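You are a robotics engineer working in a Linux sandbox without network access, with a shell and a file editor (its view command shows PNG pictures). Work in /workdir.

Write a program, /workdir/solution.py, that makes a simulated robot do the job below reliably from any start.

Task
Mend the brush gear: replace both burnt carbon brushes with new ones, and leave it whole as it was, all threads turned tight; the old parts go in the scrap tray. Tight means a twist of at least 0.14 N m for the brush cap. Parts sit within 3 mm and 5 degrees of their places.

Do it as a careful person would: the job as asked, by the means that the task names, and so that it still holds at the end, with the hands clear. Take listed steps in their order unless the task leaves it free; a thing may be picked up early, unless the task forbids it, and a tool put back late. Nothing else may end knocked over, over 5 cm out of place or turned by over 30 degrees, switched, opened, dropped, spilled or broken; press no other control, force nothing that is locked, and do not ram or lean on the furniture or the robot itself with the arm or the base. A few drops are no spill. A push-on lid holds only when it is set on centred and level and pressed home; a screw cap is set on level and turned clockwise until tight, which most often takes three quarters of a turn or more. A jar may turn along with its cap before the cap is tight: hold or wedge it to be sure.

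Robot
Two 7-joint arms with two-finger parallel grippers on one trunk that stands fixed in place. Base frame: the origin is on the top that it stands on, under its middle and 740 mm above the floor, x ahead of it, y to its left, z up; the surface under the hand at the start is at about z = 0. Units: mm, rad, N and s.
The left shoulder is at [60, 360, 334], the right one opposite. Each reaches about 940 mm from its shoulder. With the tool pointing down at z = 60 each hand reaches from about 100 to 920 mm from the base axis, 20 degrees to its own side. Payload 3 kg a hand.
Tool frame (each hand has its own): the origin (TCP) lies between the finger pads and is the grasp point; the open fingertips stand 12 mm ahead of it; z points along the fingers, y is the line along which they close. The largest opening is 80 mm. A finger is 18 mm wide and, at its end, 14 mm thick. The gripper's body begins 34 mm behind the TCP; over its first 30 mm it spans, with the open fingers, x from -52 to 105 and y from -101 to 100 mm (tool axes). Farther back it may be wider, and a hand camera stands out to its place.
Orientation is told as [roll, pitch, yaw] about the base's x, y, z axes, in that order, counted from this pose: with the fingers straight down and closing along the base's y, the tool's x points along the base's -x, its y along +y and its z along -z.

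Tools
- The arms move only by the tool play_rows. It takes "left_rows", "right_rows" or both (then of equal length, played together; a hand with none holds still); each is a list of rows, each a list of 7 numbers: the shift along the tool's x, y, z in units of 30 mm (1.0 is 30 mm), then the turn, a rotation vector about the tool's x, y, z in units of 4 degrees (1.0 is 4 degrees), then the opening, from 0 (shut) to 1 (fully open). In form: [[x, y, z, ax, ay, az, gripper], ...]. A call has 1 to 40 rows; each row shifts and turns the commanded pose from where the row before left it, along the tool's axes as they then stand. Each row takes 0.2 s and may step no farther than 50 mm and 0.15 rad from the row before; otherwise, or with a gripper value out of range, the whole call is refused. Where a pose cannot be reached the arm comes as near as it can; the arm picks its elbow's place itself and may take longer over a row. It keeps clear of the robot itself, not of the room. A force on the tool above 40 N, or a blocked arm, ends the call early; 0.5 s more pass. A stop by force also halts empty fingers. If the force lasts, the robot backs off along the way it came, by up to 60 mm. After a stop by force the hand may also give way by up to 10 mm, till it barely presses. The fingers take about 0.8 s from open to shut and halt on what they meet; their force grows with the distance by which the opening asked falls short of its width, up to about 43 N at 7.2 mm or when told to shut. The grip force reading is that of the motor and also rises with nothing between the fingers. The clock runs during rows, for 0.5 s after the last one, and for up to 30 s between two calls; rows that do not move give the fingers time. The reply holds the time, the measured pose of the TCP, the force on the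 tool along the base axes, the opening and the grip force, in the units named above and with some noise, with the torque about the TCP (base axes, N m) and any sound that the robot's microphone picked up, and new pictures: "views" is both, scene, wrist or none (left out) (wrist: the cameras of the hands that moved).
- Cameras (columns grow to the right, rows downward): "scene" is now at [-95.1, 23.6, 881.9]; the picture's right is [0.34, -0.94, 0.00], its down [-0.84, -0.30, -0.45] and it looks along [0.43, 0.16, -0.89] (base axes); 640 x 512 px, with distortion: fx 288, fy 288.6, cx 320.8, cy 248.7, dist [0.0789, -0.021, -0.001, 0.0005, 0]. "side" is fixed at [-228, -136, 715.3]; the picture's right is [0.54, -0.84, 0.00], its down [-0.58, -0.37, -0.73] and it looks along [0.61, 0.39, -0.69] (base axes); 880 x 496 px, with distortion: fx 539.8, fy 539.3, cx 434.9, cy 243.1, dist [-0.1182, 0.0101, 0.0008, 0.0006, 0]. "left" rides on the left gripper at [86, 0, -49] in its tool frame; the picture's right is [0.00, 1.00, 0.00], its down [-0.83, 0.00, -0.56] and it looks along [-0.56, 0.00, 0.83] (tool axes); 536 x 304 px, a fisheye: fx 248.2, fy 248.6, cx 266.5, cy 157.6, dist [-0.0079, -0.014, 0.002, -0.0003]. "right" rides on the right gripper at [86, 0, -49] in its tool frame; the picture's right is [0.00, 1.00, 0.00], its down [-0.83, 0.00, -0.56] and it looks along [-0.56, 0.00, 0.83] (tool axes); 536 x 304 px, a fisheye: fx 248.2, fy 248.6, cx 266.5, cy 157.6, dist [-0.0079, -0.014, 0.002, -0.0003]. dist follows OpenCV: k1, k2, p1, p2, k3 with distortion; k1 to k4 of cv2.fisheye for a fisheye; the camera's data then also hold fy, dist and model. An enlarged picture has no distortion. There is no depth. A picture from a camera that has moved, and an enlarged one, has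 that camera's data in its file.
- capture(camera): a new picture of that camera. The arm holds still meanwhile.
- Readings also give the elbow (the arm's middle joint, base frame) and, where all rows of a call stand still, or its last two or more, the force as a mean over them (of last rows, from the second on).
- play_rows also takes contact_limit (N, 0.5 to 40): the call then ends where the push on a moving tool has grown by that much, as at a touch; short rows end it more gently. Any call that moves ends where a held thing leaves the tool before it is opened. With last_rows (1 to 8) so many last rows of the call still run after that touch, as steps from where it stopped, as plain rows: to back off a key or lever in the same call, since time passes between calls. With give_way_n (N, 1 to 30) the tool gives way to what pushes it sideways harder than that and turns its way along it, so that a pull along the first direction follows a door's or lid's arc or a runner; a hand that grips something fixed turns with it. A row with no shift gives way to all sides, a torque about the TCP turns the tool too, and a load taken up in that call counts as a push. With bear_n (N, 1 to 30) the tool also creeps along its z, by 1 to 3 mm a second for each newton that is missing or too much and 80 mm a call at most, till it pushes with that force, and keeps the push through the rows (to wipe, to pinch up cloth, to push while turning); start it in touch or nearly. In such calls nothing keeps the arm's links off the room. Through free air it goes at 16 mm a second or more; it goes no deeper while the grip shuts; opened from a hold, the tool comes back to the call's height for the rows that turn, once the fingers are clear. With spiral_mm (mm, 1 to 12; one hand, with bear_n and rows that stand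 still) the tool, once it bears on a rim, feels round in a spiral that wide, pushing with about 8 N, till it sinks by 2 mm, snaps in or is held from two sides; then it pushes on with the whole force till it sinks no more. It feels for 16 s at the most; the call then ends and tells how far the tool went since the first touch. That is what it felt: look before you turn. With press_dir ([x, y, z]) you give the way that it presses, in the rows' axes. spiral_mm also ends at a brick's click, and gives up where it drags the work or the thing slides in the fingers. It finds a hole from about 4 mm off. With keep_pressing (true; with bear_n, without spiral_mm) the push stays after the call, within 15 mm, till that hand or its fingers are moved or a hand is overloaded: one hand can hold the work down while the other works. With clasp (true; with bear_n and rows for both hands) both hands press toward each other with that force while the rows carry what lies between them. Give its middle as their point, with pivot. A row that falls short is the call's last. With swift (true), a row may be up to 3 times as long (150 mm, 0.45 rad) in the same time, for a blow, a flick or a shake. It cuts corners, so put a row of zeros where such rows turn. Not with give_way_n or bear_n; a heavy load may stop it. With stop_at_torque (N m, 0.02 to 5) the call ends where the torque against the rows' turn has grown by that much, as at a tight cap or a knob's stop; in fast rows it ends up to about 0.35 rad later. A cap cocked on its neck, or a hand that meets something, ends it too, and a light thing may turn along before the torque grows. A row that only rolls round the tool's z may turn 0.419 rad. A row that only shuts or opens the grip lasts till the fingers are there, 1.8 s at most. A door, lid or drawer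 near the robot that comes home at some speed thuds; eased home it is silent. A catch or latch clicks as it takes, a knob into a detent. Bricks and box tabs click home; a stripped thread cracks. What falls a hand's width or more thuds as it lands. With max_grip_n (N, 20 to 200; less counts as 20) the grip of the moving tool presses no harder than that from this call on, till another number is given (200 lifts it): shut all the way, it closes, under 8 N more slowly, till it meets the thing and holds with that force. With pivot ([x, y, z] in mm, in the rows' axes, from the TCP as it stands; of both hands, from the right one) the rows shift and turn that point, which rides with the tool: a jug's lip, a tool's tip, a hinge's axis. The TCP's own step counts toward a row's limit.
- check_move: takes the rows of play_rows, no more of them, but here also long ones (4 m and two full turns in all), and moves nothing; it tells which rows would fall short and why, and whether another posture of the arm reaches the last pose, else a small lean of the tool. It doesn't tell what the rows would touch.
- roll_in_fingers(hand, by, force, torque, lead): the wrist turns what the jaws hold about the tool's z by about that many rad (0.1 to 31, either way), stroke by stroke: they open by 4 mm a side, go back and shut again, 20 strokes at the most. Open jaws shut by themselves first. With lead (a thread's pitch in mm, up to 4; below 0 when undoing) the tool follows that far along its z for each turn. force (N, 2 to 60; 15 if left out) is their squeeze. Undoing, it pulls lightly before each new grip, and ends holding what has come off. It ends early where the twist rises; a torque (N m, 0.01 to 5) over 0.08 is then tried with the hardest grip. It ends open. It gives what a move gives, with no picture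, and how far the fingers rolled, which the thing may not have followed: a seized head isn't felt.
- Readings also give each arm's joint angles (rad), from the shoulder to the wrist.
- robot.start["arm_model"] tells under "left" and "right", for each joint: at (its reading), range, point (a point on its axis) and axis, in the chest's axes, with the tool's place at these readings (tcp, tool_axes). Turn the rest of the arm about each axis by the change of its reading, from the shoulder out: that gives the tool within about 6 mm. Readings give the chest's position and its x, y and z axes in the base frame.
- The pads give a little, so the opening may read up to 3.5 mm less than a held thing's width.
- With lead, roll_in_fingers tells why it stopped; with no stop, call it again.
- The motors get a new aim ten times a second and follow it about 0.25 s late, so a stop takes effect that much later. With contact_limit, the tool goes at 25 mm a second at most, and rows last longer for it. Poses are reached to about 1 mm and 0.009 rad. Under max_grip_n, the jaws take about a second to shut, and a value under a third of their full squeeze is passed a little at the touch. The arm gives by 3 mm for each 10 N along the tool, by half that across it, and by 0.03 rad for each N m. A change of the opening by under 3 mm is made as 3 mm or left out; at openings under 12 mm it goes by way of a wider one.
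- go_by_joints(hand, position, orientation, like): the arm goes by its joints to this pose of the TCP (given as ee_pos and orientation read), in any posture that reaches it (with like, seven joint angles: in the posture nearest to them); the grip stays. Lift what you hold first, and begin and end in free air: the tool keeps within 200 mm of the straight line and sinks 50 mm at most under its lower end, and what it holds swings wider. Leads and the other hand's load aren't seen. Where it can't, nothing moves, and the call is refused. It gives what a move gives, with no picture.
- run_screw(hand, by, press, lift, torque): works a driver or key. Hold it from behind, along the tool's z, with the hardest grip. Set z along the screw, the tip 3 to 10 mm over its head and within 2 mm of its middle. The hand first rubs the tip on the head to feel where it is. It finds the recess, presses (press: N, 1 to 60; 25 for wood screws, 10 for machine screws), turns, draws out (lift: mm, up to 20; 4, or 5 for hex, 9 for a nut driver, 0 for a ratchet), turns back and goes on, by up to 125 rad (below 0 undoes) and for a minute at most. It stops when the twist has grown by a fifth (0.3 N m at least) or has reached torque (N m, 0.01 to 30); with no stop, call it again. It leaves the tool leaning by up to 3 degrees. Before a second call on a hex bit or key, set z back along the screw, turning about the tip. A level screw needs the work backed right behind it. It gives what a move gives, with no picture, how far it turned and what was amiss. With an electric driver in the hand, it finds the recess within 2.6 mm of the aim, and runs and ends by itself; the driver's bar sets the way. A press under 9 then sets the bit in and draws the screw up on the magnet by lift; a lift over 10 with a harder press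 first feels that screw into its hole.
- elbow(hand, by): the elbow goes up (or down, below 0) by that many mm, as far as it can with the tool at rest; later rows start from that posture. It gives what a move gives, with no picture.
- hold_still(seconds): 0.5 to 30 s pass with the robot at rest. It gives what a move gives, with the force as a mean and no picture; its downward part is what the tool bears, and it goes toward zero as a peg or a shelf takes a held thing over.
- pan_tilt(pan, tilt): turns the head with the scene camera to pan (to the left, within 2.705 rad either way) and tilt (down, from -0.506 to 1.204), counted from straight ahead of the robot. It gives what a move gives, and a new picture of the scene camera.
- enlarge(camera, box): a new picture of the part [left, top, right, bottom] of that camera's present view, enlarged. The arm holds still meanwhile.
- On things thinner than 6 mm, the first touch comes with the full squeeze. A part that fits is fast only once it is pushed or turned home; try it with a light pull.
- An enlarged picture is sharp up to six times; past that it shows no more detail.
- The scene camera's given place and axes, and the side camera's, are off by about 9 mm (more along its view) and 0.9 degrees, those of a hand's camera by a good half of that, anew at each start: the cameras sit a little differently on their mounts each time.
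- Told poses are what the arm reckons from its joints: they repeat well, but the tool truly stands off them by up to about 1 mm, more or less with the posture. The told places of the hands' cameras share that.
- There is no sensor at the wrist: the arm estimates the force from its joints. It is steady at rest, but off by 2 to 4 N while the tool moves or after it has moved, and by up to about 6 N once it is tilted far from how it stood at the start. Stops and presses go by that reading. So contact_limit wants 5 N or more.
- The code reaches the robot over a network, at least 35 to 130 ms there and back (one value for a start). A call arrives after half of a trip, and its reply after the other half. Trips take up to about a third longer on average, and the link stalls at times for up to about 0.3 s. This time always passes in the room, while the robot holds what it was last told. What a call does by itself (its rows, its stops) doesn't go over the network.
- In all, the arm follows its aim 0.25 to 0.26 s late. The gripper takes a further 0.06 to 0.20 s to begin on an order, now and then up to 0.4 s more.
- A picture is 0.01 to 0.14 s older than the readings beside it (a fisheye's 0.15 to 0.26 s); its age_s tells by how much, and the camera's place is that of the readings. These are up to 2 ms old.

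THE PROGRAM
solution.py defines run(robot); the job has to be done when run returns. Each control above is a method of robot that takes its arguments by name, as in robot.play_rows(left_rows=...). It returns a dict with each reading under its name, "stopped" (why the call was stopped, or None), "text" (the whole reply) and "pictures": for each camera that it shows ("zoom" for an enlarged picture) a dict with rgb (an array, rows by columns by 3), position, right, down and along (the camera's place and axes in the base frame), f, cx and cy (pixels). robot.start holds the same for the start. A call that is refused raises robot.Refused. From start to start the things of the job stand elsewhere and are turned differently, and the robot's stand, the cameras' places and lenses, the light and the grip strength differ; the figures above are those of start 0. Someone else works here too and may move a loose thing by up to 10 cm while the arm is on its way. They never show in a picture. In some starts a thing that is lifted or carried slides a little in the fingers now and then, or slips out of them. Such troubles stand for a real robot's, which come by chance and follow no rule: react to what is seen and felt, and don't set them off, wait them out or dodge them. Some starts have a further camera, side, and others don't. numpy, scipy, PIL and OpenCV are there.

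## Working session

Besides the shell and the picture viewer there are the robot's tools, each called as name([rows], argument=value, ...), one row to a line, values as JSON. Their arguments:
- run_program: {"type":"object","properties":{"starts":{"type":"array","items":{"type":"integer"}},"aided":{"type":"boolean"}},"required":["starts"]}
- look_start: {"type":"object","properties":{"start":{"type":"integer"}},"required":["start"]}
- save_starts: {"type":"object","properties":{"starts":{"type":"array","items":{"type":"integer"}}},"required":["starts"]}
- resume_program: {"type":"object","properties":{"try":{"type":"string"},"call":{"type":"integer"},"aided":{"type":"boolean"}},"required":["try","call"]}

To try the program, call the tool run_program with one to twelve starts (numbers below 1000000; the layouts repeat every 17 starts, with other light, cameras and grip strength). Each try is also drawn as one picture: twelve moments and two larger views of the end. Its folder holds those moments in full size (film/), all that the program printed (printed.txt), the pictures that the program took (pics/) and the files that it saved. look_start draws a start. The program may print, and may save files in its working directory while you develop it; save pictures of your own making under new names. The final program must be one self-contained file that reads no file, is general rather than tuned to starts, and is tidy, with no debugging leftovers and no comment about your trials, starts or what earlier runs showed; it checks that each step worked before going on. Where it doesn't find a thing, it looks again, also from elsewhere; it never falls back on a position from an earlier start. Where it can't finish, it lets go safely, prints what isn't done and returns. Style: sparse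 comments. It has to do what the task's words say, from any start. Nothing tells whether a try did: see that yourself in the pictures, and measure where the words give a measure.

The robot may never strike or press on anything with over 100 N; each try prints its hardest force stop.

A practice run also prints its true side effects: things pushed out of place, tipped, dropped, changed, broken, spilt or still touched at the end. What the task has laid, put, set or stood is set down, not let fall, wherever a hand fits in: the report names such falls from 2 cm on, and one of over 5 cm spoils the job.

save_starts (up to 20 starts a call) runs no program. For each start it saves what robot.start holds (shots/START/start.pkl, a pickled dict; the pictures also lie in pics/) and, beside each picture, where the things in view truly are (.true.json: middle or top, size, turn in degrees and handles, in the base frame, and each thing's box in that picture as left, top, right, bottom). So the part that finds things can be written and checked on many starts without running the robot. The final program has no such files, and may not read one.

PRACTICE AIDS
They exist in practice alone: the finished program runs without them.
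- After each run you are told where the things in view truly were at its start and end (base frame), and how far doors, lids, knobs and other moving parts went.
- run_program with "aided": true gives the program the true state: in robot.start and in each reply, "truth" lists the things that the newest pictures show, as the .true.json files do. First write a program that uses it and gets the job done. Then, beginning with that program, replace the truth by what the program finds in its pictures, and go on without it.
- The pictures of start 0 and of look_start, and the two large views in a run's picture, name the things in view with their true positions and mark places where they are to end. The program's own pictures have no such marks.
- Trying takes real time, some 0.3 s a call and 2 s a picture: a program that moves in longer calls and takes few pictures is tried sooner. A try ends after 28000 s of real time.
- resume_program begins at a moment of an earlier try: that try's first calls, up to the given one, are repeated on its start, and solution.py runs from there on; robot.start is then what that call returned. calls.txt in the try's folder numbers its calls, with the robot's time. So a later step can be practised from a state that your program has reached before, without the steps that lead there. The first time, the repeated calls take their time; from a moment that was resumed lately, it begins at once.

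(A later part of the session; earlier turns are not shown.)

```bash
cd /workdir; cat dev/job.py dev/dbg.py dev/dbg_end.py
```

```text
STROKE, TIGHT, GENTLE_GRIP = rad(270), 0.3, 28


class Job(Handler):
    def __init__(self, robot):
        super().__init__(robot)
        self.guard = self.tray = None
        self.caps, self.burnt, self.new = [], [], []

    def steps(self):
        yield "finding the parts", self.survey
        yield "standing the new brushes up", self.stand_up
        yield "taking off the guard", lambda: self.take_off(self.guard)
        for verb, step in (("unscrewing cap", lambda k: self.take_off(self.caps[k])), ("scrapping burnt brush", self.scrap),
                           ("fitting new brush", self.fit_brush), ("screwing on cap", self.screw_on)):
            for k in (0, 1):
                yield f"{verb} {k + 1}", functools.partial(step, k)
        yield "putting the guard back", self.put_on_guard
        yield "taking the hand away", lambda: self.travel(self.arm.goal(self.room.gear([0, 0, 260]), self.arm.here[3]))

    def park_left_arm(self):
        left = Arm(self.robot, "left")
        left.reach(*[np.r_[left.shoulder + 480 * vec(math.cos(a), math.sin(a)), 480, a, 0] for a in np.radians([30, 70, 110])],
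                   within=40)
        a = rad(152)
        with contextlib.suppress(self.robot.Refused):
            self.robot.go_by_joints(hand="left", position=[*(left.shoulder + 520 * vec(math.cos(a), math.sin(a))), 480],
                                    orientation=[0, 0, a], like=[-a, 0.1, 0, 1.5, 0, 1.4, 0])

    def spot(self):
        """Rough pose of the gear, from the head's camera."""
        for pan in (None, 0.0, 0.7, -0.5):
            if pan is not None:
                self.robot.pan_tilt(pan=pan, tilt=1.1)
            gear = spot_gear(View(self.robot.enlarge(camera="scene", box=[120, 60, 520, 420])["pictures"]["zoom"]))
            if gear is not None:
                return gear
        raise Trouble("the brush gear cannot be seen")

    def survey(self):
        arm = self.arm
        self.park_left_arm()
        arm.reach(shifted(arm.here, UP * max(0, 340 - arm.at.p[2])))
        rough = self.spot()
        views = self.shots(rough, APPROACH)
        ring = self.shots(rough, RING)
        views += self.shots(rough, BEYOND)
        gear = calibrate(ring, views, arm.mount, rough)
        if gear is None:
            raise Trouble("the brush gear cannot be made out")
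        views += ring
        room = self.room = Room(gear, np.median(np.vstack([v.soft[:380][v.clear[:380] > 0] for v in ring]), 0))
        self.guard = room.add(GUARD, gear, gear)
        self.caps, self.burnt = ([room.add(kind, seat, seat) for seat in (holder.moved(z * UP) for holder in room.holders)]
                                 for kind, z in ((CAP, CAP_SEAT), (BURNT, BRUSH_SEAT)))
        trace_pose("gear", self, GUARD, gear)
        for view in views:
            room.carve(view)
        for stations in ([], FURTHER):
            more = self.shots(gear, stations)
            views += more
            for view in more:
                room.carve(view)
            if self.tray is None:
                for pose in self.pick_out(views, TRAY, gear([120, 60, 0]), 400, 1):
                    self.tray = room.add(TRAY, pose)
                    room.bound[over(TRAY.shape[0], pose, room.cells, 7)] = 0
                    room.trim_leaflet()
            self.new += [room.add(NEW, pose) for pose in self.pick_out(views, NEW, gear([80, 80, 0]), 420, 2 - len(self.new))]
            if self.tray and len(self.new) == 2:
                break
        else:
            raise Trouble("the scrap tray and two new brushes cannot all be found")
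        for view in views:
            room.carve(view)
        # A brush behind the gear is fitted first, while the hand has most room there.
        self.new.sort(key=lambda brush: gear.local(brush.pose.p)[1])
        for thing in [self.tray] + self.new:
            trace_pose("seen", self, thing.kind, thing.pose)

    def stand_up(self):
        """Stands up the new brushes that lie, while the table and the tray are still empty."""
        def stand(brush):
            for _ in range(3):
                if upright(brush.pose) or not self.turn_up(brush):
                    return

        for brush in self.new:
            self.insist(brush, functools.partial(stand, brush))

    def seat_seen(self, thing, freedom):
        """The pose of a thing on its seat as a look shows it, or None."""
        box = thing.pose(thing.kind.corners)
        views = self.room.prepare([self.look(box.mean(0), thing.kind.size + 20)], thing)
        pose, share = max((fit(views, thing.kind.shape, thing.pose.moved(z * UP), freedom, 3) for z in (0, 4, 8)),
                          key=lambda found: found[1])
        trace_sits(self, thing, pose, share, rate(views, thing.kind, pose)[0])
        return pose if share > 0.4 else None

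    def sits(self, thing, felt):
        """Whether a thing is down on its seat: as a look shows it, or failing that as it was felt."""
        pose = self.seat_seen(thing, SEATED)
        return felt if pose is None else pose.p[2] < thing.seat.p[2] + 2.5

    def pull(self, thing):
        """Grips a thing on its seat and, if it is a cap, unscrews it."""
        arm, kind = self.arm, thing.kind
        yaw = arm.mid_yaw(thing.pose.p) - STROKE / 2 if kind is CAP else self.room.gear.yaw + HALF / 2 * (kind is not GUARD)
        arm.opening = kind.widths[kind is GUARD] + 20
        self.travel(backed(arm.goal(thing.pose([0, 0, kind.hold]), yaw), HOVER))
        seen = self.seat_seen(thing, vec(2, 2, 0.3, 0, 0, 0))
        if seen is not None and np.linalg.norm(seen.p - thing.pose.p) < 4:
            thing.pose = thing.pose.moved((seen.p - thing.pose.p) * [1, 1, 0])
            thing.seat = thing.seat.moved((seen.p - thing.seat.p) * [1, 1, 0])
        self.seize(thing, arm.goal(thing.pose([0, 0, kind.hold]), yaw))
        if kind is CAP:
            self.unscrew()

    def unscrew(self):
        arm = self.arm
        for stroke in range(12):
            arm.roll(-STROKE, CAP_LEAD)
            if stroke >= 3:
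                at = arm.here
                if not arm.go(shifted(at, 7 * UP), step=1.2, contact_limit=12) and arm.at.p[2] > at[2] + 5:
                    return
                arm.go(at)
            arm.open(46)
            arm.roll(STROKE)
            arm.shut(*CAP.widths)
        self.let_go(arm.width)
        raise Trouble("a cap does not come off")

    def take_off(self, thing):
        def attempt():
            if thing.seated:
                self.pull(thing)
            elif self.room.on_plate(thing.pose(thing.kind.corners), 5).any():
                self.fetch(thing, rad(35))
            if self.held:
                self.park(self.square_grips)

        self.insist(thing, attempt)

    def in_tray(self, thing):
        return over(TRAY.shape[0], self.tray.pose, thing.pose(thing.kind.corners), 4).all()

    def scrap(self, k):
        brush, was_set_down = self.burnt[k], []

        def attempt():
            if brush.seated:
                self.pull(brush)
            elif was_set_down and self.in_tray(brush) or not self.take(brush, self.level_grips):
                if self.in_tray(brush):
                    return
                raise Trouble("the hand cannot get at a burnt brush")
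            self.check_tray()
            best = vec((-26, 26)[k], 0, TRAY_FLOOR)
            places = grid(-39, 40, -13, 14, 13, TRAY_FLOOR).reshape(-1, 3)
            self.park(None, self.as_held(), [(3 * math.dist(at, best), self.tray.pose(at)) for at in places])
            was_set_down.append(True)
            brush.pose = self.glance(BURNT, brush.pose, 9, brush) or self.miss(brush)

        self.insist(brush, attempt)
        brush.seat = None

    def miss(self, thing):
        raise Lost(f"a {thing.kind.name} is not where it was set down")

    def check_tray(self):
        """Looks at the tray from above; if it has been moved, finds it and what is in it again."""
        tray, was = self.tray, self.tray.pose
        inside = [brush for brush in self.burnt if brush.pose and self.in_tray(brush)]
        self.travel(self.arm.goal(was([0, 0, 150]), self.arm.here[3]))
        seen = self.glance(TRAY, was, 16, tray)
        if seen is None:
            self.find(tray)
        else:
            tray.pose = seen
        for brush in inside:
            brush.pose = tray.pose * was.inv() * brush.pose

    def mount(self, thing, attempt, lean=0.0):
        """Fetches a thing and tries to seat it; after a miss it is set down and taken anew."""
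        def persist():
            for _ in range(5):
                if thing.seated:
                    self.pull(thing)
                    self.park(self.square_grips)
                self.fetch(thing, lean)
                if attempt():
                    return
                trace_note("MISS", thing.kind.name)
                if self.held:
                    self.park(self.square_grips)
            raise Trouble(f"a {thing.kind.name} does not go home")

        self.insist(thing, persist)

    def fit_brush(self, k):
        arm, brush, holder = self.arm, self.new[k], self.room.holders[k]
        brush.seat = holder.moved(BRUSH_SEAT * UP)

        def push_in():
            seat = max((brush.seat * flat(0, 0, 0, turn) for turn in (0, HALF)),
                       key=lambda pose: arm.roll_margin(self.goal_for(pose)))
            view = self.hover(seat, 54)
            if view is None:
                return False
            slot, share = fit([view], HOLDER, holder, vec(2, 2, 0, 0, 0, 0), 2)
            trace_holder(self, k, slot, share)
            goal = self.goal_for(seat.moved((slot.p - holder.p) * (share > 0.5)))
            arm.go(shifted(goal, 43 * UP), step=10)
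            arm.go(shifted(goal, 34 * UP), step=5, contact_limit=8)
            arm.go(shifted(goal, -2 * UP), step=2, contact_limit=6)
            if arm.at.p[2] > goal[2] + 3:
                arm.play(arm.still(2), bear_n=10, spiral_mm=3, press_dir=(-UP @ arm.axes).tolist())
            if arm.at.p[2] > goal[2] + 6:
                return False
            felt, brush.pose = arm.at.p[2] < goal[2] + 3, brush.seat
            self.let_go(arm.width)
            return self.sits(brush, felt)

        self.mount(brush, push_in, rad(25))

    def screw_on(self, k):
        arm, cap = self.arm, self.caps[k]
        seat = cap.seat
        start = arm.mid_yaw(seat.p) + STROKE / 2

        def set_on():
            turned = Pose(seat.p, rot_z(start - self.goal_for(seat)[3]) @ seat.R)
            if self.hover(turned, 42) is None:
                return False
            goal = self.goal_for(turned)
            if not arm.go(shifted(goal, 28 * UP), step=5, contact_limit=8):
                arm.go(shifted(goal, 4 * UP), step=2, contact_limit=5)
            if arm.at.p[2] > goal[2] + 13:
                return False
            cap.pose = seat
            turns = self.tighten(seat, start)
            self.let_go(CAP.widths[0] - 9)
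            return turns is not None and self.sits(cap, turns > 2.3)

        self.mount(cap, set_on)

    def tighten(self, seat, start):
        """Turns a cap till the twist stops it twice running; returns how many turns it took, or None."""
        arm, stops, turned = self.arm, 0, 0.0
        for stroke in range(10):
            arm.shut(*CAP.widths, GENTLE_GRIP)
            stopped = arm.roll(STROKE, 0, 0.41 if stroke < 3 and not stops else 0.2, bear_n=5, stop_at_torque=TIGHT)
            turn = start - arm.here[3]
            turned += turn / FULL
            stops = 0 if not stopped else stops + 1 if turn < rad(35) else 1
            arm.open(46)
            if stops > 1:
                trace_note("turned", turned)
                return turned
            arm.roll(-turn)
            arm.go(np.r_[seat([0, 0, CAP.hold + max(0, 7 - 1.5 * stroke)]), start, 0])
        return None

    def put_on_guard(self):
        arm, guard = self.arm, self.guard

        def press_on():
            if self.hover(guard.seat, 54) is None:
                return False
            goal = self.goal_for(guard.seat)
            arm.go(shifted(goal, 44 * UP), step=10)
            if arm.go(shifted(goal, 10 * UP), step=5, contact_limit=8):
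                return False
            arm.go(shifted(goal, -6 * UP), step=1.5, contact_limit=8)
            for force in (18, 26, 30, 30):
                if "snap" not in arm.reply["text"]:
                    arm.play(arm.still(8), bear_n=force)
            if "snap" not in arm.reply["text"]:
                return False
            guard.pose = guard.seat
            self.let_go(arm.width, 70)
            return self.sits(guard, True)

        self.mount(guard, press_on)


def run(robot):
    job = Job(robot)
    steps = list(job.steps())
    for done, (name, step) in enumerate(steps):
        trace_step(job, name)
        try:
            step()
        except (Trouble, robot.Refused) as why:
            trace_error()
            job.give_up()
            print(f"Stopped: {why}. Not done: {', '.join(name for name, _ in steps[done:])}.")
            return
    trace_step(job, "end")


np.set_printoptions(suppress=True, precision=1, linewidth=200)
VERBOSE = True
LOGF = open('log.txt', 'w')
TRUTH = []


def log(*a):
    print(*a, file=LOGF, flush=True)


def extra(rep):
    t = rep['text'].split('\n')
    return [l for l in t if not l.startswith(('left_', 'right_', 'chest', 'head', 'time', 'stops so far', 'right joints', 'left joints'))]


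def trace(arm, rows, options):
    h = arm.here
    log(f"  t{arm.reply['time']:.1f} n{len(rows)} p{arm.at.p} y{math.degrees(h[3]):.1f} p{math.degrees(h[4]):.1f} w{arm.width} f{arm.force} tz{arm.torque[2]} e{arm.elbow.round()}", options or '', *[e.replace('; the commanded pose is now the measured one', '').split('; the commanded pose now')[0] for e in extra(arm.reply)])


def pstr(pose):
    return f"{pose.p} yaw{math.degrees(pose.yaw):.1f} z{(pose.R[:, 2] * 100).round()}"


NAMES = {'guard': 'brush guard', 'new brush': 'new carbon brush', 'burnt brush': 'burnt carbon brush'}


def tstr(job, kind, p):
    ts = [t for t in job.arm.truth if t['name'] == NAMES.get(kind.name, kind.name) and 'centre' in t]
    if not ts: return ''
    t = min(ts, key=lambda t: np.linalg.norm(vec(*t['centre'])[:2] - p[:2]))
    return f"TRUE {t['centre']} yaw{t['yaw']} tilt{t['tilt']}"


def trace_seed(kind, rest, at, m, pose, score):
    log(f'    seed {kind.name} {rest}@{at[0]:.0f},{at[1]:.0f}:{m:.2f}>{score:.2f}')


def trace_glance(job, kind, pose, found, score):
    log('GLANCE', job.arm.pic_no, kind.name, pstr(pose), '->', found and pstr(found), f'{score:.2f}', tstr(job, kind, pose.p))
    keep('glance', job, kind=kind.name, pose=(pose.p, pose.R))


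def trace_pose(what, job, kind, pose):
    log(what.upper(), kind.name, pstr(pose), tstr(job, kind, pose.p), job.arm.mount * [1, 1, 1, 1e3, 1e3, 1e3] if what == 'gear' else '')
    if what in ('lost', 'found'): print(what, kind.name, pstr(pose), job.arm.reply['time']); keep(what, job, kind=kind.name)


HAND = [0, 0]


def trace_hand(a, b):
    HAND[:] = a, b


def trace_note(*a):
    log('NOTE', *a)
    if a[0] in ('LOST', 'MISS'): print(*a)


def trace_short(goals, short):
    if short: log('    short', [(g[:3].round().tolist(), round(math.degrees(g[3])), round(math.degrees(g[4]))) for g in goals[-1:]], short[:130])


def trace_error():
    import traceback
    log(traceback.format_exc())


def trace_grip(job, grip, slid):
    d = Rotation.from_matrix(grip.R @ job.grip.R.T).as_rotvec(degrees=True)[1]
    log('GRIP', job.arm.pic_no, job.held.kind.name, job.grip.p, '->', grip.p - job.grip.p, f'{d:.1f} {HAND[0]:.2f} {HAND[1]:.2f}', 'SLID' * slid, pstr(job.arm.at * grip), tstr(job, job.held.kind, job.arm.at.p))
    if slid: print('slid', job.held.kind.name, job.arm.reply['time'])
    keep('grip', job, kind=job.held.kind.name)


def trace_sits(job, thing, pose, share, score):
    log('SITS', job.arm.pic_no, thing.kind.name, pose.p - thing.pose.p, f'{share:.2f} {score:.2f}', pose.p, tstr(job, thing.kind, pose.p))
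    keep('sits', job, kind=thing.kind.name)


def keep(what, job, **more):
    import pickle
    P = lambda p: None if p is None else (p.p, p.R)
    r = job.room
    d = dict(what=what, call=CALLS[0], at=P(job.arm.at), width=job.arm.width, mount=job.arm.mount, grip=P(job.grip), truth=job.arm.truth, **more)
    if r is not None:
        d.update(gear=P(r.gear), tint=r.tint, things=[(t.kind.name, P(t.pose)) for t in r.things])
        if what == 'step' and 'guard' in more['name']: d['bound'] = r.bound.astype(np.int16)
    with open('keep.pkl', 'ab') as f: pickle.dump(d, f)


def trace_holder(job, k, holder, share):
    log('HOLDER', k, (holder.p - job.room.holders[k].p) @ job.arm.axes, f'{share:.2f}')


def trace_step(job, name):
    log('STEP', name, job.arm.reply['time'], 'call', CALLS[0])
    keep('step', job, name=name)
    if name == 'end': print('end', job.arm.reply['time'])


CALLS = [0]


class Counting:
    def __init__(self, robot):
        self._r = robot

    def __getattr__(self, name):
        f = getattr(self._r, name)
        if name in ('start', 'Refused'): return f
        def call(**k):
            CALLS[0] += 1
            r = f(**k)
            if name == 'enlarge':
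                Arm.truth = r.get('truth', []); Arm.pic_no = CALLS[0]
            return r
        return call


Arm.truth = []


_run = run


def run(robot):
    try:
        _run(Counting(robot))
    except Exception:
        import traceback
        log(traceback.format_exc()); print(traceback.format_exc().strip().split('\n')[-1])
```

```bash
cd /workdir; cat dev/fit.py dev/shapes.py dev/coarse.py dev/calib.py
```

```text
class Prism:
    """A convex upright solid; `edges` names those that a picture shows, `colour` how its faces look."""

    def __init__(self, corners, z0, z1, edges="top side foot", colour=None, step=3.0):
        a = np.column_stack([corners, np.zeros(len(corners))])
        b = np.roll(a, -1, 0)
        length = np.linalg.norm(b - a, axis=1)
        along = (b - a) / length[:, None]
        out = np.cross(along, UP)
        self.normals = np.vstack([out, UP, -UP])
        self.offsets = np.r_[(out * a).sum(1), z1, -z0]
        self.corners = np.vstack([a + z0 * UP, a + z1 * UP])
        sharp = "crease" in edges
        rim, post = UP * (not sharp), UP * (not sharp or len(a) > 8)
        marks = []
        for i in range(len(a)):
            for t in spread(length[i], step):
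                if "top" in edges:
                    marks.append([a[i] + t * along[i] + z1 * UP, along[i], UP, out[i], rim])
                if "foot" in edges:
                    marks.append([a[i] + t * along[i] + z0 * UP, along[i], -UP, out[i], rim])
            if "side" in edges:
                marks += [[a[i] + (z0 + t) * UP, UP, out[i - 1], out[i], post] for t in spread(z1 - z0, step)]
        self.marks = np.array(marks).reshape(-1, 5, 3)
        self.colour = colour
        middle = a.mean(0)
        skin = [(a[i] + t * along[i] + (z0 + h) * UP, out[i])
                for i in range(len(a)) for t in spread(length[i], 2 * step) for h in spread(z1 - z0, 2 * step)]
        skin += [(middle + k * (p - middle) + z * UP, way)
                 for p in a for k in (0.3, 0.6) for z, way in ((z0, -UP), (z1, UP))]
        self.skin = np.array(skin)

    def hides(self, pts, eye):
        room = self.offsets - 0.4 - pts @ self.normals.T
        rate = (eye - pts) @ self.normals.T
        t = room / np.where(np.abs(rate) < 1e-9, 1e-9, rate)
        return np.where(rate < 0, t, 0).max(1) < np.where(rate >= 0, t, 1).min(1)


def spread(length, step):
    count = max(1, round(length / step))
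    return (np.arange(count) + 0.5) * length / count


def block(x0, x1, y0, y1, z0, z1, *more):
    return Prism([(x0, y0), (x1, y0), (x1, y1), (x0, y1)], z0, z1, *more)


def drum(x, radius, z0, z1, *more):
    a = np.radians(np.arange(0, 360, 7.5))
    return Prism(np.column_stack([x + radius * np.cos(a), radius * np.sin(a)]), z0, z1, *more)


def facing(marks, eye):
    ray = eye - marks[:, 0]
    one, two = (ray * marks[:, 2]).sum(-1) > 0, (ray * marks[:, 3]).sum(-1) > 0
    return np.where(marks[:, 4, 2] > 0, one ^ two, one | two)


def outline(view, shape, pose):
    """The edge points of a shape that a view shows: points, pixels, normals and pixels per mm."""
    eye = pose.local(view.pose.p)
    marks = np.vstack([part.marks for part in shape])
    marks = marks[facing(marks, eye)]
    for part in shape:
        marks = marks[~part.hides(marks[:, 0], eye)]
    px, ok = view.shows(pose(marks[:, 0]))
    way = view.project(pose(marks[:, 0] + 0.2 * marks[:, 1])) - px
    normal = way[:, ::-1] * [1, -1] / (np.linalg.norm(way, axis=1, keepdims=True) + 1e-9)
    scale = view.f / np.linalg.norm(marks[:, 0] - eye, axis=1)
    return marks[ok, 0], px[ok], normal[ok], scale[ok]


def faces(view, shape, part, pose):
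    eye = pose.local(view.pose.p)
    pts, normal = part.skin[:, 0], part.skin[:, 1]
    pts = pts[((eye - pts) * normal).sum(1) > 0.2 * np.linalg.norm(eye - pts, axis=1)]
    for other in shape:
        pts = pts[~other.hides(pts, eye)]
    return pts


def edge_strength(view, px, normal):
    """Relative change of colour across the given normals."""
    slope = sample(view.slope, px)
    across = slope[..., :3] * normal[..., :1] + slope[..., 3:] * normal[..., 1:]
    return np.linalg.norm(across, axis=-1)


def find_edges(view, px, normal, span):
    steps = np.linspace(-1, 1, 25)
    way = normal[:, None] * (span[:, None] * steps)[..., None]
    side = normal[:, None, ::-1] * [1, -1]
    strength = np.mean([edge_strength(view, px[:, None] + way + k * side, normal[:, None]) for k in (-1.5, 0, 1.5)], 0)
    peak = (strength[:, 1:-1] >= strength[:, :-2]) & (strength[:, 1:-1] > strength[:, 2:])
    best = (np.sqrt(strength[:, 1:-1]) * peak * np.exp(-0.7 * steps[1:-1] ** 2)).argmax(1) + 1
    a, b, c = (strength[np.arange(len(px)), best + k] for k in (-1, 0, 1))
    at = steps[best] + np.clip(0.5 * (a - c) / np.minimum(a - 2 * b + c, -1e-9), -0.5, 0.5) * (steps[1] - steps[0])
    return px + normal * (at * span)[:, None], np.clip(b / (4 * view.grain) - 0.5, 0, 1) * peak.any(1)


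def nudged(pose, change):
    return Pose(pose.p + change[:3], rotvec(change[3:]) @ pose.R)


ON_TABLE = vec(30, 30, 0, 0, 0, 0.5)
SNUG = vec(1, 0.7, 1.5, 0, 0.004, 0)
SEATED = vec(0.5, 0.5, 6, 0, 0, 0)
FREE = vec(10, 10, 10, 0.15, 0.15, 0.15)


def fit(views, shape, pose, freedom=ON_TABLE, span=3.0, mount=None):
    """Moves a shape's edges onto those in the views; returns its pose and the share that matches."""
    prior = np.r_[freedom, vec(6, 6, 6, 0.012, 0.012, 0.012) * (mount is not None)]
    free = np.flatnonzero(prior)
    x = np.r_[np.zeros(6), np.zeros(6) if mount is None else mount]
    share = 0.0
    for reach in span * vec(1, 1, 0.7, 0.5, 0.35, 0.25, 0.2):
        found = []
        for view in views:
            pts, px, normal, scale = outline(view, shape, nudged(pose, x[:6]))
            if len(pts) > 3:
                wide = np.maximum(reach * scale, 2.5)
                found.append((view, pts, normal, wide, *find_edges(view, px, normal, wide)))
        if not found:
            return pose, 0.0

        def misses(x):
            at = nudged(pose, x[:6])
            own = Pose(x[6:9], rotvec(x[9:]))
            return np.concatenate([((v.project(at(pts), None if mount is None else v.told * own) - to) * n).sum(1)
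                                   for v, pts, n, _, to, _ in found])

        wide, trust = (np.concatenate([f[k] for f in found]) for k in (3, 5))
        miss = misses(x)
        slope = np.column_stack([(misses(x + 1e-3 * prior * (np.arange(12) == k)) - miss) * 1e3 for k in free])
        move = np.zeros(len(free))
        for _ in range(5):
            left = miss + slope @ move
            weight = trust / (1 + (left / (0.3 * wide)) ** 2) ** 2 / wide ** 2
            move = -np.linalg.solve(slope.T @ (slope * weight[:, None]) + np.eye(len(free)),
                                    slope.T @ (weight * miss) + x[free] / prior[free])
        x[free] += move * prior[free]
        if mount is not None:
            mount[:] = x[6:]
        share = np.mean(trust * (np.abs(left) < 0.5 * wide))
    return nudged(pose, x[:6]), share


class Kind:
    """A sort of loose thing: its parts, how it can rest, and where and across which widths it is held."""

    def __init__(self, name, shape, rests, period, step, hold=0.0, widths=()):
        self.name, self.shape, self.rests, self.period, self.step = name, shape, rests, period, step
        self.hold, self.widths = hold, widths
        self.corners = np.vstack([part.corners for part in shape])
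        self.skin = np.vstack([self.corners] + [part.skin[:, 0] for part in shape])
        self.size = np.linalg.norm(np.ptp(self.corners, axis=0)) / 2
        self.round = period[0] == 0

    def resting(self, x, y, floor, yaw, rest=np.eye(3)):
        R = rot_z(yaw) @ rest
        return Pose((x, y, floor - (self.corners @ R[2]).min()), R)


ALL, HALF, FULL = "top side foot crease", math.pi, 2 * math.pi
ON_END, ON_FACE, ON_EDGE, ON_HEAD = np.eye(3), rotvec([0, HALF / 2, 0]), rotvec([HALF / 2, 0, 0]), rotvec([HALF, 0, 0])

# The gear's frame lies on the table under the middle of the guard; x points away from the rotor.
PLATE = (-213.6, 115.3, -59.2, 55.3)
PLATE_TOP, DECK_TOP, NECK_TOP, TRAY_FLOOR = 8.0, 74.0, 88.0, 4.0
HOLDERS, BRUSH_SEAT, CAP_SEAT, CAP_LEAD = (35.0, -35.0), 81.0, 94.0, 2.0
FRAME = [block(*PLATE, 0, PLATE_TOP), block(-63.5, 63.5, -54.6, 27.8, 65, DECK_TOP),
         block(-210, -63, -28, 28, 8, 70, ""), block(63, 99, -20, 20, 8, 64, ""), block(-56, 56, -50, 20, 8, 65, "")]
HOLDER = [drum(0, 18.5, DECK_TOP, 80, "top crease"), drum(0, 14.5, 80, NECK_TOP, "top"),
          block(-6.5, 6.5, -10.5, 10.5, NECK_TOP - 1, NECK_TOP, "top crease", None, 1.0)]

GUARD = Kind("guard", [block(-58.5, 58.5, -23.5, 23.5, DECK_TOP, 112.8, ALL, "brass"), block(-20, 20, -7, 7, 112, 134, "")],
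             [ON_END], (HALF,), 3, 129, (None, 13.4))
CAP = Kind("brush cap", [drum(0, 18.8, -14, 11.5, "top side foot", "dark"), drum(0, 17, 11.5, 14, "top crease")],
           [ON_END], (0,), 2, 6, (37, 37))
NEW = Kind("new brush", [block(-6, 6, -10, 10, -23, 20.6, "top side foot", "dark"), block(-6, 6, -10, 10, 20.6, 23, ALL, "brass", 2)],
           [ON_END, ON_FACE, ON_EDGE], (HALF, FULL, FULL), 1.5, 21, (11.8, 19.8))
BURNT = Kind("burnt brush", [block(-6, 6, -10, 10, -23, 20.6, "top side foot", "rust"),
                             block(-6, 6, -10, 10, 20.6, 23, ALL, "soot", 2)],
             [ON_END, ON_FACE, ON_EDGE], (HALF, FULL, FULL), 1.5, 21, (11.8, 19.8))
WALLS = [(-64, 64, 47, 49), (-64, 64, -49, -47), (67, 69, -44, 44), (-69, -67, -44, 44)]
TRAY = Kind("scrap tray", [block(-66, 66, -46, 46, 0, TRAY_FLOOR, "foot", "red", 6)]
            + [block(*wall, TRAY_FLOOR, 30, "top", None, 6) for wall in WALLS], [ON_END], (HALF,), 4)
GEAR = FRAME + GUARD.shape


def stamp(votes, step, half, turns):
    """How well a rectangle covers the votes round each cell of a grid at its best turn, and that turn."""
    gap = max(step, 0.35 * min(half))
    count = math.ceil((np.hypot(*half) + 4 * gap) / step)
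    cells = grid(-count, count + 1, -count, count + 1, 1, 0) * step
    scores = []
    for a in turns:
        out = (np.abs(cells @ rot_z(a))[..., :2] - half).max(-1)
        core, ring = out < 0, (out > gap) & (out < 3.5 * gap)
        scores.append(cv2.filter2D(votes.astype(np.float32), -1, core / core.sum() - ring / ring.sum()))
    return np.max(scores, 0), turns[np.argmax(scores, 0)]


def yellowness(rgb):
    r, g, b = np.moveaxis(rgb, -1, 0)
    return ramp(np.log(g / b), 0.45, 0.75) * ramp(np.log(r / g), 0.55, 0.4) * (r > 0.9 * g)


def spot_gear(view, near=None):
    """Rough pose of the gear from its yellow guard: x points away from the rotor."""
    if near is None:
        pts, turns = grid(0, 900, -500, 700, 4, 112), np.arange(0, math.pi, rad(5))
    else:
        pts, turns = grid(-140, 141, -140, 141, 4, 105) + near.p, near.yaw + np.radians(np.arange(-8, 9, 2))
    px, seen = view.shows(pts)
    score, yaw = stamp(sample(yellowness(view.soft), px) * seen, 4, (58, 24), turns)
    best = np.unravel_index(score.argmax(), score.shape)
    if score[best] < 0.55:
        return None
    poses = [flat(*pts[best][:2], 0, yaw[best] + turn) for turn in ((0, math.pi) if near is None else (0,))]
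    rotor = grid(-200, -120, -40, 41, 8, 10)
    return min(poses, key=lambda g: np.median(sample(view.soft.mean(-1), view.project(g(rotor)))))


def calibrate(ring, others, mount, rough):
    """Finds the gear and, in `mount`, the camera's error; `ring` are views that differ by a roll of the hand."""
    seen = []
    for view in ring:
        start = spot_gear(view, rough)
        if start is not None:
            pose, share = fit([view.coarser(0.5)], GEAR, start, FREE, 9)
            pose, share = fit([view], GEAR, pose, FREE, 3)
            if share > 0.5:
                seen.append((view, pose))
    if len(seen) < 3:
        return None
    pts = np.vstack([part.corners for part in GEAR[1:]])

    def misses(x):
        gear, own = flat(x[0], x[1], 0, x[2]), Pose(x[3:6], rotvec(x[6:]))
        return np.r_[np.ravel([view.project(gear(pts), view.told * own) - view.project(pose(pts)) for view, pose in seen]),
                     x[3:6] / 6, x[6:] / 0.01]

    x = least_squares(misses, np.r_[rough.p[:2], rough.yaw, mount], loss="soft_l1", x_scale="jac").x
    mount[:] = x[3:]
    gear, _ = fit(ring + others, GEAR, flat(x[0], x[1], 0, x[2]), vec(5, 5, 0, 0, 0, 0.05), 5, mount)
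    gear, share = fit(ring, GEAR, gear, vec(5, 5, 0, 0.001, 0.001, 0), 2.5, mount)
    return flat(*gear.p, gear.yaw) if share > 0.5 else None
```

```bash
cd /workdir; cat dev/sight.py dev/room.py; cat ev.sh mv.sh; ls runs | tail -30
```

```text
LIKELY, SURE = 0.22, 0.5


def hues(rgb, tint):
    """Brightness, redness and yellowness as against the table top."""
    c = rgb / tint.astype(np.float32)
    return c.mean(-1), np.log(c[..., 0] / c[..., 1]), np.log(c[..., 1] / c[..., 2])


def paint(view, tint):
    light, red, yellow = hues(view.soft, tint)
    view.colour = {
        "dark": ramp(light, 0.8, 0.62) * ramp(abs(red), 0.2, 0.12) * ramp(yellow, 0.15, 0.03),
        "brass": np.maximum(ramp(yellow, 0.1, 0.3), ramp(view.soft[..., 0], 235, 250)),
        "red": ramp(red, 0.18, 0.3) * ramp(yellow, 0.1, 0.0),
        "rust": ramp(light, 0.68, 0.54) * ramp(red, 0.03, 0.09) * ramp(red, 0.33, 0.26) * ramp(yellow, 0.1, 0.03),
        "soot": ramp(light, 0.85, 0.7) * ramp(abs(red - 0.03), 0.12, 0.08) * ramp(abs(yellow), 0.16, 0.1),
    }


def bare_table(view, tint):
    light, red, yellow = hues(cv2.GaussianBlur(view.soft, (0, 0), 1.5), tint)
    slope = np.linalg.norm(view.slope, axis=-1)
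    even = (slope < max(0.035, 4.5 * view.grain)) & (light > 0.45) & (abs(red) < 0.1) & (abs(yellow - 0.03) < 0.15)
    even = cv2.morphologyEx((even * view.clear).astype(np.uint8), cv2.MORPH_OPEN, np.ones((3, 3)))
    _, label = cv2.connectedComponents(even, connectivity=4)
    area = np.bincount(label.ravel())
    keep = (area > 400) & (np.bincount(label.ravel(), yellow.ravel()) > -0.085 * area)
    keep[0] = False
    return cv2.morphologyEx(keep[label].astype(np.uint8), cv2.MORPH_CLOSE, np.ones((3, 3))) > 0


def depth_of(view, solids, grow=0.0):
    """For each pixel, the depth of the nearest of some (shape, pose) pairs."""
    depth = np.full((view.h, view.w), 1e4, np.float32)
    for shape, pose in solids:
        eye = pose.inv() * view.pose
        for part in shape:
            px = view.project(pose(part.corners))
            (x0, y0), (x1, y1) = np.clip([px.min(0) - 30, px.max(0) + 30], 0, [view.w, view.h]).astype(int)
            rays = np.dstack([(grid(x0, x1, y0, y1, 1, 0)[..., :2] - view.c) / view.f, np.ones((x1 - x0, y1 - y0))])
            keep = slice(None) if len(part.normals) < 12 else np.r_[:len(part.normals) - 2:4, -2, -1]
            rate = (rays @ (part.normals[keep] @ eye.R).T).astype(np.float32)
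            t = (part.offsets + grow - part.normals @ eye.p)[keep].astype(np.float32) / np.where(rate == 0, 1e-9, rate)
            enter, leave = np.where(rate < 0, t, 0).max(-1), np.where(rate >= 0, t, 1e4).min(-1)
            depth[y0:y1, x0:x1] = np.minimum(depth[y0:y1, x0:x1], np.where(enter < leave, enter, 1e4).T)
    return depth


def likeness(view, kind, pose, shifts):
    """How well a view shows a thing at each shift of its pose, and how much of it would be in sight."""
    pts, _, normal, _ = outline(view, kind.shape, pose)
    if len(pts) < 8:
        return np.zeros(len(shifts)), np.zeros(len(shifts))
    px, seen = view.shows(pose(pts) + shifts[:, None])
    edges = (ramp(edge_strength(view, px, normal), view.grain, view.grain + 0.1) * seen).sum(1) / (seen.sum(1) + 4)
    score = edges
    for part in kind.shape:
        skin = faces(view, kind.shape, part, pose) if part.colour else ()
        if len(skin):
            px, part_seen = view.shows(pose(skin) + shifts[:, None])
            share = ((sample(view.colour[part.colour], px) * part_seen).sum(1) + 0.5) / (part_seen.sum(1) + 1)
            mere_stripe = part is not kind.shape[0] and pose.R[2, 2] < 0.5
            score = score * (0.5 + 0.5 * share if mere_stripe else share)
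    return score, seen.mean(1) * min(1.0, len(pts) / len(kind.shape[0].marks) * 3)


def rate(views, kind, pose, shifts=np.zeros((1, 3))):
    score, weight = np.array([likeness(view, kind, pose, shifts) for view in views]).transpose(1, 0, 2)
    return (score * weight ** 2).sum(0) / ((weight ** 2).sum(0) + 0.1)


def seeds(views, kind, rest, pts, off_plate):
    """For each cell of a grid, how much the views agree that a thing rests there."""
    def votes(colour, heights):
        total, count = 0, 0.3 * len(heights)
        for z in heights:
            for view in views:
                px, seen = view.shows(pts + z * UP)
                total, count = total + sample(view.colour[colour], px) * seen, count + seen
        return total / count

    pose = kind.resting(0, 0, 0, 0, kind.rests[rest])
    score, half, colours = 1.0, np.zeros(2), set()
    for part in kind.shape:
        box = pose(part.corners)
        if part.colour and np.hypot(*box.mean(0)[:2]) < 5:
            low, high = box[:, 2].min(), box[:, 2].max()
            score = score * votes(part.colour, [high] if high - low < 5 else low + (high - low) * vec(0.3, 0.8))
            half, colours = np.maximum(half, np.ptp(box, axis=0)[:2] / 2), colours | {part.colour}
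    if colours == {"dark"}:
        score = score * off_plate
    return stamp(score, 2 * kind.step, half, np.arange(0, math.pi, rad(15)))[0]


def match(views, kind, at, floor, span, rests=None):
    """The best resting pose of a thing within `span` of a place, and its score."""
    def sharpness(view):
        _, seen = view.shows(at + np.outer([floor + 10, floor + 45], UP))
        return seen.any() * view.f / np.linalg.norm(view.pose.p - at)

    views = sorted((view for view in views if sharpness(view) > 0), key=sharpness, reverse=True)[:4]
    if not views:
        return None, 0.0
    coarse = [view.coarser(1.6 / kind.step / sharpness(view)) for view in views[:3]]
    shifts = grid(-span, span + 0.1, -span, span + 0.1, kind.step, 0).reshape(-1, 3)
    tries = []
    for rest in range(len(kind.rests)) if rests is None else rests:
        reach = np.linalg.norm((kind.corners @ kind.rests[rest].T)[:, :2], axis=1).max()
        options = []
        for yaw in np.arange(0, max(kind.period[rest], 0.01), min(rad(15), 3.5 * kind.step / reach)):
            pose = kind.resting(at[0], at[1], floor, yaw, kind.rests[rest])
            score = rate(coarse, kind, pose, shifts)
            options.append((score.max(), pose.moved(shifts[score.argmax()])))
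        tries += sorted(options, key=lambda o: -o[0])[:2]
    top = max(score for score, _ in tries)
    poses = [fit(views, kind.shape, pose, span=2 * kind.step)[0] for score, pose in tries if score >= 0.7 * top]
    return max(((pose, rate(views, kind, pose)[0]) for pose in poses), key=lambda found: found[1])


def search(views, kind, room, middle, radius, count):
    """Where the views may show `count` things of a kind: poses with their scores, the likeliest first."""
    pts = grid(-radius, radius, -radius, radius, 2 * kind.step, 0) + vec(middle[0], middle[1], 0)
    pts[..., 2] = room.floor(pts)
    off_plate = ~room.on_plate(pts, 12) | (pts[..., 2] > PLATE_TOP)
    possible = room.bound[tuple(np.moveaxis(room.index(pts), -1, 0))] < 120
    for other in room.things:
        if other.kind is kind and other.pose is not None:
            possible &= np.linalg.norm((pts - other.pose.p)[..., :2], axis=-1) > kind.size
    found = []
    for rest in range(len(kind.rests)):
        if sum(score > SURE for _, score in found) >= count:
            break
        hint = seeds(views, kind, rest, pts, off_plate) * possible
        for _ in range(3 + 2 * count):
            for pose, score in found:
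                hint[np.linalg.norm((pts - pose.p)[..., :2], axis=-1) < kind.size * (score > SURE)] = 0
            cell = np.unravel_index(hint.argmax(), hint.shape)
            if hint[cell] < 0.15 or sum(score > SURE for _, score in found) >= count:
                break
            at = pts[cell]
            pose, score = match(views, kind, at * [1, 1, 0], at[2], 0.45 * kind.size, [rest])
            trace_seed(kind, rest, at, hint[cell], pose, score)
            hint[np.linalg.norm(pts - at, axis=-1) < 0.7 * kind.size] = 0
            if score > LIKELY:
                found.append((pose, score))
    best = []
    for pose, score in sorted(found, key=lambda f: -f[1]):
        if all(np.linalg.norm((pose.p - other.p)[:2]) > 0.8 * kind.size for other, _ in best):
            best.append((pose, score))
    return best[:count + 2]


def in_hand(view, kind, grip):
    """A held thing's pose in a view given in the tool's frame; None if it has slid from `grip`."""
    coarse = [view.coarser(130 / view.f)]
    shifts = grid(-12, 13, -12, 13, 1, 0)[..., [0, 2, 1]].reshape(-1, 3)
    stayed = rate(coarse, kind, grip, shifts[np.linalg.norm(shifts, axis=1) < 1.5]).max()
    best = max(rate(coarse, kind, Pose((0, 0, 0), rotvec([0, rad(a), 0])) * grip, shifts).max() for a in range(-24, 25, 3))
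    trace_hand(stayed, best)
    return fit([view], kind.shape, grip, SNUG, 2)[0] if best < 1.3 * stayed + 0.03 else None


CELL, TALL, LOW, LEAFLET_SLOPE = 3.0, 400.0, 34.0, 1.85
LEVELS = (300, 260, 220, 190, 160, 130, 110, 90, 75, 60, 50, 40, 32, 25, 18, 12, 6, 0)
PALM = np.array([(x, y, z) for x, z in ((-53, -46), (-40, -42), (-27, -36), (-14, -34), (0, -34), (14, -34), (27, -36), (40, -40))
                 for y in np.linspace(-100, 100, 18)]
                + [(x, y, z) for x, z in ((55, -38), (70, -41), (86, -44), (100, -52)) for y in range(-30, 31, 12)]
                + [(r * math.cos(a), r * math.sin(a), z) for r, z in ((65, -110), (65, -180), (90, -260))
                   for a in np.radians(np.arange(0, 360, 20))], float)
TIP = np.array([(x, y, z) for x in range(-9, 10, 3)
                for y, z in ((0, 12), (4, 12), (7, 12), (10, 12), (14, 12), (15, 2), (18, -9), (30, -20), (45, -32))], float)


class Thing:
    """A loose thing: where it rests (None while it is held or lost), and its seat in the gear if it has one."""

    def __init__(self, kind, pose, seat=None):
        self.kind, self.pose, self.seat = kind, pose, seat

    @property
    def seated(self):
        return self.seat is not None and (abs(self.pose.p - self.seat.p) < (6, 6, 15)).all()


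class Room:
    """The gear, the loose things of the job, and a bound on the height of everything else."""

    def __init__(self, gear, tint):
        self.gear, self.tint, self.things = gear, tint, []
        self.holders = [gear * flat(u, 0, 0, 0) for u in HOLDERS]
        self.cells = grid(-200, 950, -500, 800, CELL, 0)
        # What is not seen counts as tall behind the gear, where the leaflets stand.
        self.bound = np.where(gear.local(self.cells)[..., 1] < PLATE[2], TALL, LOW).astype(np.float32)
        self.bound[self.on_plate(self.cells, 4)] = 0

    def add(self, kind, pose, seat=None):
        self.things.append(Thing(kind, pose, seat))
        return self.things[-1]

    def on_plate(self, pts, grow=0.0):
        return over(FRAME[0], self.gear, pts, grow)

    def floor(self, pts):
        """The height at which a thing would rest."""
        floor = np.maximum(PLATE_TOP * self.on_plate(pts), DECK_TOP * over(FRAME[1], self.gear, pts))
        for tray in self.things:
            if tray.kind is TRAY and tray.pose is not None:
                floor = np.maximum(floor, TRAY_FLOOR * over(TRAY.shape[0], tray.pose, pts))
        return floor

    def solids(self, but=None):
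        loose = [(t.kind.shape, t.pose) for t in self.things if t.pose is not None and t is not but]
        return [(FRAME, self.gear)] + [(HOLDER, pose) for pose in self.holders] + loose

    def prepare(self, views, but=None):
        """Marks in each view its colours and what the known things hide."""
        for view in views:
            paint(view, self.tint)
            view.depth, view.levels = depth_of(view, self.solids(but)), {1: view}
        return views

    def carve(self, view):
        """Lowers the bound wherever the view sees through to the bare table or to a known thing."""
        free = depth_of(view, self.solids(), 2.5)
        free[free > 9e3] = 0
        small = [(t.kind.shape, t.pose) for t in self.things if t.pose is not None and t.kind.size < 35 and t.pose.p[2] < 40]
        free[bare_table(view, self.tint) | (depth_of(view, small, 5) < 9e3)] = 1e4
        free = cv2.erode(free * view.clear, np.ones((2, 2)))
        cells = np.nonzero(self.bound > 0)
        pts, low = self.cells[cells], self.bound[cells]
        for z in LEVELS:
            left = np.flatnonzero(low > z)
            at = pts[left] + z * UP
            far = view.pose.local(at)[:, 2]
            low[left[(far > 20) & (far < 900) & (far < sample(free, view.project(at), cv2.INTER_NEAREST))]] = z
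        self.bound[cells] = low

    def trim_leaflet(self):
        """Finds the foot of the leaflet that leans back behind the gear, and bounds the heights by its slope."""
        at = self.gear.local(self.cells)[..., :2]
        near = (abs(at - (130, -175)) < (200, 110)).all(-1)
        lines = []
        for a in np.radians(np.arange(-24, 25)):
            back = (at - (130, 0)) @ vec(math.sin(a), -math.cos(a))
            row = (back[near] / CELL).astype(int).clip(0)
            bare = np.bincount(row, self.bound[near] == 0) / np.maximum(np.bincount(row), 100)
            edge = np.correlate(bare, np.r_[np.full(4, 1 / 4), np.full(8, -1 / 8)])
            lines.append((edge.max(), back - (edge.argmax() + 4) * CELL))
        edge, back = max(lines, key=lambda line: line[0])
        if edge > 0.6:
            card = np.where(at[..., 0] < 340, np.maximum(LOW, LEAFLET_SLOPE * (back + 6)), TALL)
            self.bound = np.minimum(self.bound, card).astype(np.float32)

    def index(self, pts):
        at = np.round((pts[..., :2] - self.cells[0, 0, :2]) / CELL).astype(np.int32)
        return np.clip(at, 0, np.array(self.bound.shape) - 1)

    def heights(self, but=None):
        top = self.bound.copy()
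        for shape, pose in self.solids(but):
            for part in shape:
                box, layer = pose(part.corners), np.zeros_like(top)
                cv2.fillConvexPoly(layer, cv2.convexHull(self.index(box)[:, ::-1].astype(np.int32)), float(box[:, 2].max()))
                top = np.maximum(top, layer)
        return top

    def gauge(self, opening, load=None, but=None, margin=0):
        """A function that tells how far the hand and its load are above everything at a goal."""
        top = self.heights(but)
        tips = np.vstack([(TIP + [0, opening / 2, 0]) * [1, side, 1] for side in (-1, 1)])
        sets = [(tips, margin), (PALM, margin + 7)] + ([] if load is None else [(load, margin + 3)])
        sets = [(pts, cv2.dilate(top, disc(grow))) for pts, grow in sets]

        def gap(goal):
            pose = tool(goal)
            return min((at[:, 2] - under[tuple(self.index(at).T)]).min() for pts, under in sets for at in [pose(pts)])

        return gap

    def open_places(self):
        """Places on the bare table, and the room round each."""
        room = cv2.distanceTransform((self.heights() < 1).astype(np.uint8), cv2.DIST_L2, 5)[::6, ::6] * CELL
        return self.cells[::6, ::6][room > 0], room[room > 0]


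def over(part, pose, pts, grow=0.0):
    at = pose.local(pts)[..., :2]
    return ((at > part.corners.min(0)[:2] - grow) & (at < part.corners.max(0)[:2] + grow)).all(-1)


def disc(radius):
    return cv2.getStructuringElement(cv2.MORPH_ELLIPSE, (2 * round(radius / CELL) + 1,) * 2)
# ev.sh run from-pattern [n] : events
grep -v '^ ' runs/$1/log.txt | sed -n "/$2/,\$p" | sed 's/z\[ *-\?0\. *-\?0\. *100\.\]//g; s/  */ /g; s/\.0\b//g' | cut -c1-190 | head -${3:-30}
# mv.sh run t0 t1 : all lines between two times
awk -v a=$2 -v b=$3 '/^  t/{t=substr($1,2)+0} t>=a&&t<=b' runs/$1/log.txt | grep -v '^    seed\|^  File\|^    [a-rt-z~^]' | sed 's/z\[ *-\?0\. *-\?0\. *100\.\]//g; s/  */ /g; s/\.0\b//g; s/(right hand)//; s/(the readings are from after the stop)//; s/hardest press.*: /HP /; s/tz[-0-9.]* //; s/contact_limit/cl/' | cut -c1-${4:-200}
016_start3
016_start8
017_start0
018_start1
018_start12
018_start14
018_start15
018_start16
018_start24
018_start3
018_start8
019_start12
019_start14
019_start15
019_start16
019_start18
019_start22
019_start26
019_start8
020_start0
021_start12
021_start14
021_start16
021_start29
021_start31
021_start8
022_start12
022_start14
022_start16
022_start8
```

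```bash
cd /workdir; bash ev.sh 022_start12 'STEP standing' 30; grep -n 'stopped\|Stopped\|force' runs/022_start12/log.txt | grep -v "contact_limit" | cut -c1-260 | head
```

```text
STEP standing the new brushes up 52.7 call 31
NOTE grips 0
NOTE grips 24
GLANCE 34 new brush [404.5 158.8 6. ] yaw48.8 z[66. 75. 0.] -> [405.9 159.3 6. ] yaw49 z[66. 76. 0.] 0.41 TRUE [406, 158, 6] yaw85 tilt90
NOTE grips 1
Traceback (most recent call last):
<run_path>.Blocked: the arm cannot get to where it is needed

49:  t83.5 n9 p[171.1 159.5  62.7] y139.3 p-26.0 w44.3 f[ 0.6 -0.2 -1. ] tz-0.01 e[ 215. -193.  568.]  heard: pop stopped in row 9 (right hand): the force on the tool passed its limit at 40 N (the readings are from after the stop)
```

```bash
cd /workdir; bash mv.sh 022_start14 236 300 170; cat dev/v1.py
```

```text
 t237.8 n17 p[249.9 201.8 54.9] y75.1 p-0.1 w13.4 f[-1.4 -0.3 1.8] e[ 82. -114. 547.] {'cl': 6} stopped in row 12 : the force on the tool changed by as much as was asked
 t238.8 n1 p[249.9 201.6 54.8] y75.1 p-0.1 w31.7 f[-1.2 -0.1 3. ] e[ 82. -114. 547.] 
 t239.8 n2 p[249.6 201.7 95. ] y75.1 p-0.1 w31.7 f[-0.3 1.1 0. ] e[ 80. -134. 569.] 
STEP unscrewing cap 1 239.8 call 145
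 t244.6 n20 p[313.9 88.2 147.5] y-29.5 p0 w56.6 f[-1. 1.7 1.2] e[ 71. -202. 619.] 
SITS 148 brush cap [-0.3 0.1 -0. ] 0.61 0.50 [313.3 88.5 94. ] TRUE [315, 88, 94] yaw-135 tilt0
 t245.8 n1 p[313.3 88.4 130. ] y-29.5 p0 w56.6 f[-1.3 1.5 1.5] e[ 70. -188. 612.] 
 t247.9 n7 p[313.3 88.8 100.3] y-29.5 p0 w56.6 f[-0.1 -0.1 2.3] e[ 67. -165. 596.] {'cl': 12}
 t249.3 n2 p[313.4 89.2 100.5] y-29.5 p0 w37.1 f[-0.5 -0.4 2.7] e[ 66. -165. 596.] {'max_grip_n': 200}
 t252.3 n12 p[314.8 89.4 101.8] y240.5 p-0 w37.1 f[5.2 3. 0.6] e[ 156. -212. 609.] 
 t254.2 n1 p[314.8 89.4 101.8] y240.5 p-0 w46.1 f[-1. -0.4 1.1] e[ 156. -212. 609.] 
 t257.2 n12 p[313.9 89.2 101.4] y-29.5 p0 w46.1 f[-1.3 0.1 0.8] e[ 69. -167. 597.] 
 t258.4 n2 p[313.1 89.2 101.4] y-29.5 p0 w37.1 f[-0.5 0.4 1.1] e[ 69. -167. 597.] {'max_grip_n': 200}
 t261.4 n12 p[315.1 89.5 103. ] y240.5 p-0 w37.1 f[3.6 4.8 0. ] e[ 156. -213. 610.] 
 t262.9 n1 p[315. 89.5 102.9] y240.5 p-0 w46.1 f[-0.4 0.7 0.6] e[ 156. -213. 610.] 
 t265.9 n12 p[313. 88.7 102. ] y-29.5 p0 w46.1 f[-0.1 0.9 1.1] e[ 70. -168. 598.] 
 t267.3 n2 p[313.2 89.2 102.5] y-29.5 p0 w37.4 f[-0.2 1. 2.5] e[ 71. -168. 598.] {'max_grip_n': 200}
 t270.4 n12 p[314.7 89.6 103.9] y240.5 p-0 w37.4 f[1.3 4.1 1.7] e[ 158. -215. 610.] 
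 t272 n1 p[314.7 89.6 103.8] y240.5 p-0 w46.4 f[-1.8 0.8 1.5] e[ 158. -215. 610.] 
 t275.1 n12 p[312.9 89.3 103.6] y-29.5 p0 w46.4 f[-1.7 0.5 1.5] e[ 78. -173. 601.] 
 t276.6 n2 p[313. 89.4 103.6] y-29.5 p0 w37.1 f[-1.4 1.6 1.9] e[ 78. -173. 601.] {'max_grip_n': 200}
 t279.6 n12 p[314.6 89.7 105.4] y240.5 p-0 w37.1 f[3.1 2.7 0.2] e[ 157. -216. 611.] 
 t281.4 n6 p[313.1 88.8 111.8] y240.5 p-0 w37.4 f[-0.6 1.3 0.2] e[ 154. -220. 614.] {'cl': 12}
 t283.9 n5 p[313. 89.1 136.5] y240.5 p-0 w37.4 f[ 1.3 -0.2 -0.1] e[ 144. -234. 623.] 
 t286.8 n11 p[448.6 129.8 48.3] y210.5 p-0.1 w37.4 f[-0.6 1.1 1.7] e[ 227. -161. 533.] 
 t288.2 n4 p[448.4 130.5 32.9] y210.5 p-0.1 w37.4 f[-1. 0.1 1.6] e[ 228. -154. 524.] {'cl': 8}
 t291.4 n17 p[448.2 130.7 19.4] y210.5 p-0.1 w37.4 f[-0.8 1.1 2. ] e[ 232. -150. 516.] {'cl': 6} stopped in row 13 : the force on the tool changed by as much as was asked
 t292.4 n1 p[448.2 130.7 19.3] y210.5 p-0.1 w55.4 f[-0.8 1.1 1.2] e[ 232. -150. 516.] 
 t293.7 n3 p[448.1 130.2 59.3] y210.5 p-0.1 w55.4 f[-0.3 -0.2 0.4] e[ 222. -164. 539.] 
STEP unscrewing cap 2 293.7 call 173
import sys; sys.path.insert(0,'/workdir/dev')
from off import *
out=[]
for a in sys.argv[1:]:
    r,c=a.split(':'); im=cv2.imread(pic('/workdir/runs/'+r,int(c))); im=cv2.resize(im,(420,420)); cv2.putText(im,a,(5,15),0,0.5,(0,255,255)); out.append(im)
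tile(out,min(4,len(out)))
```

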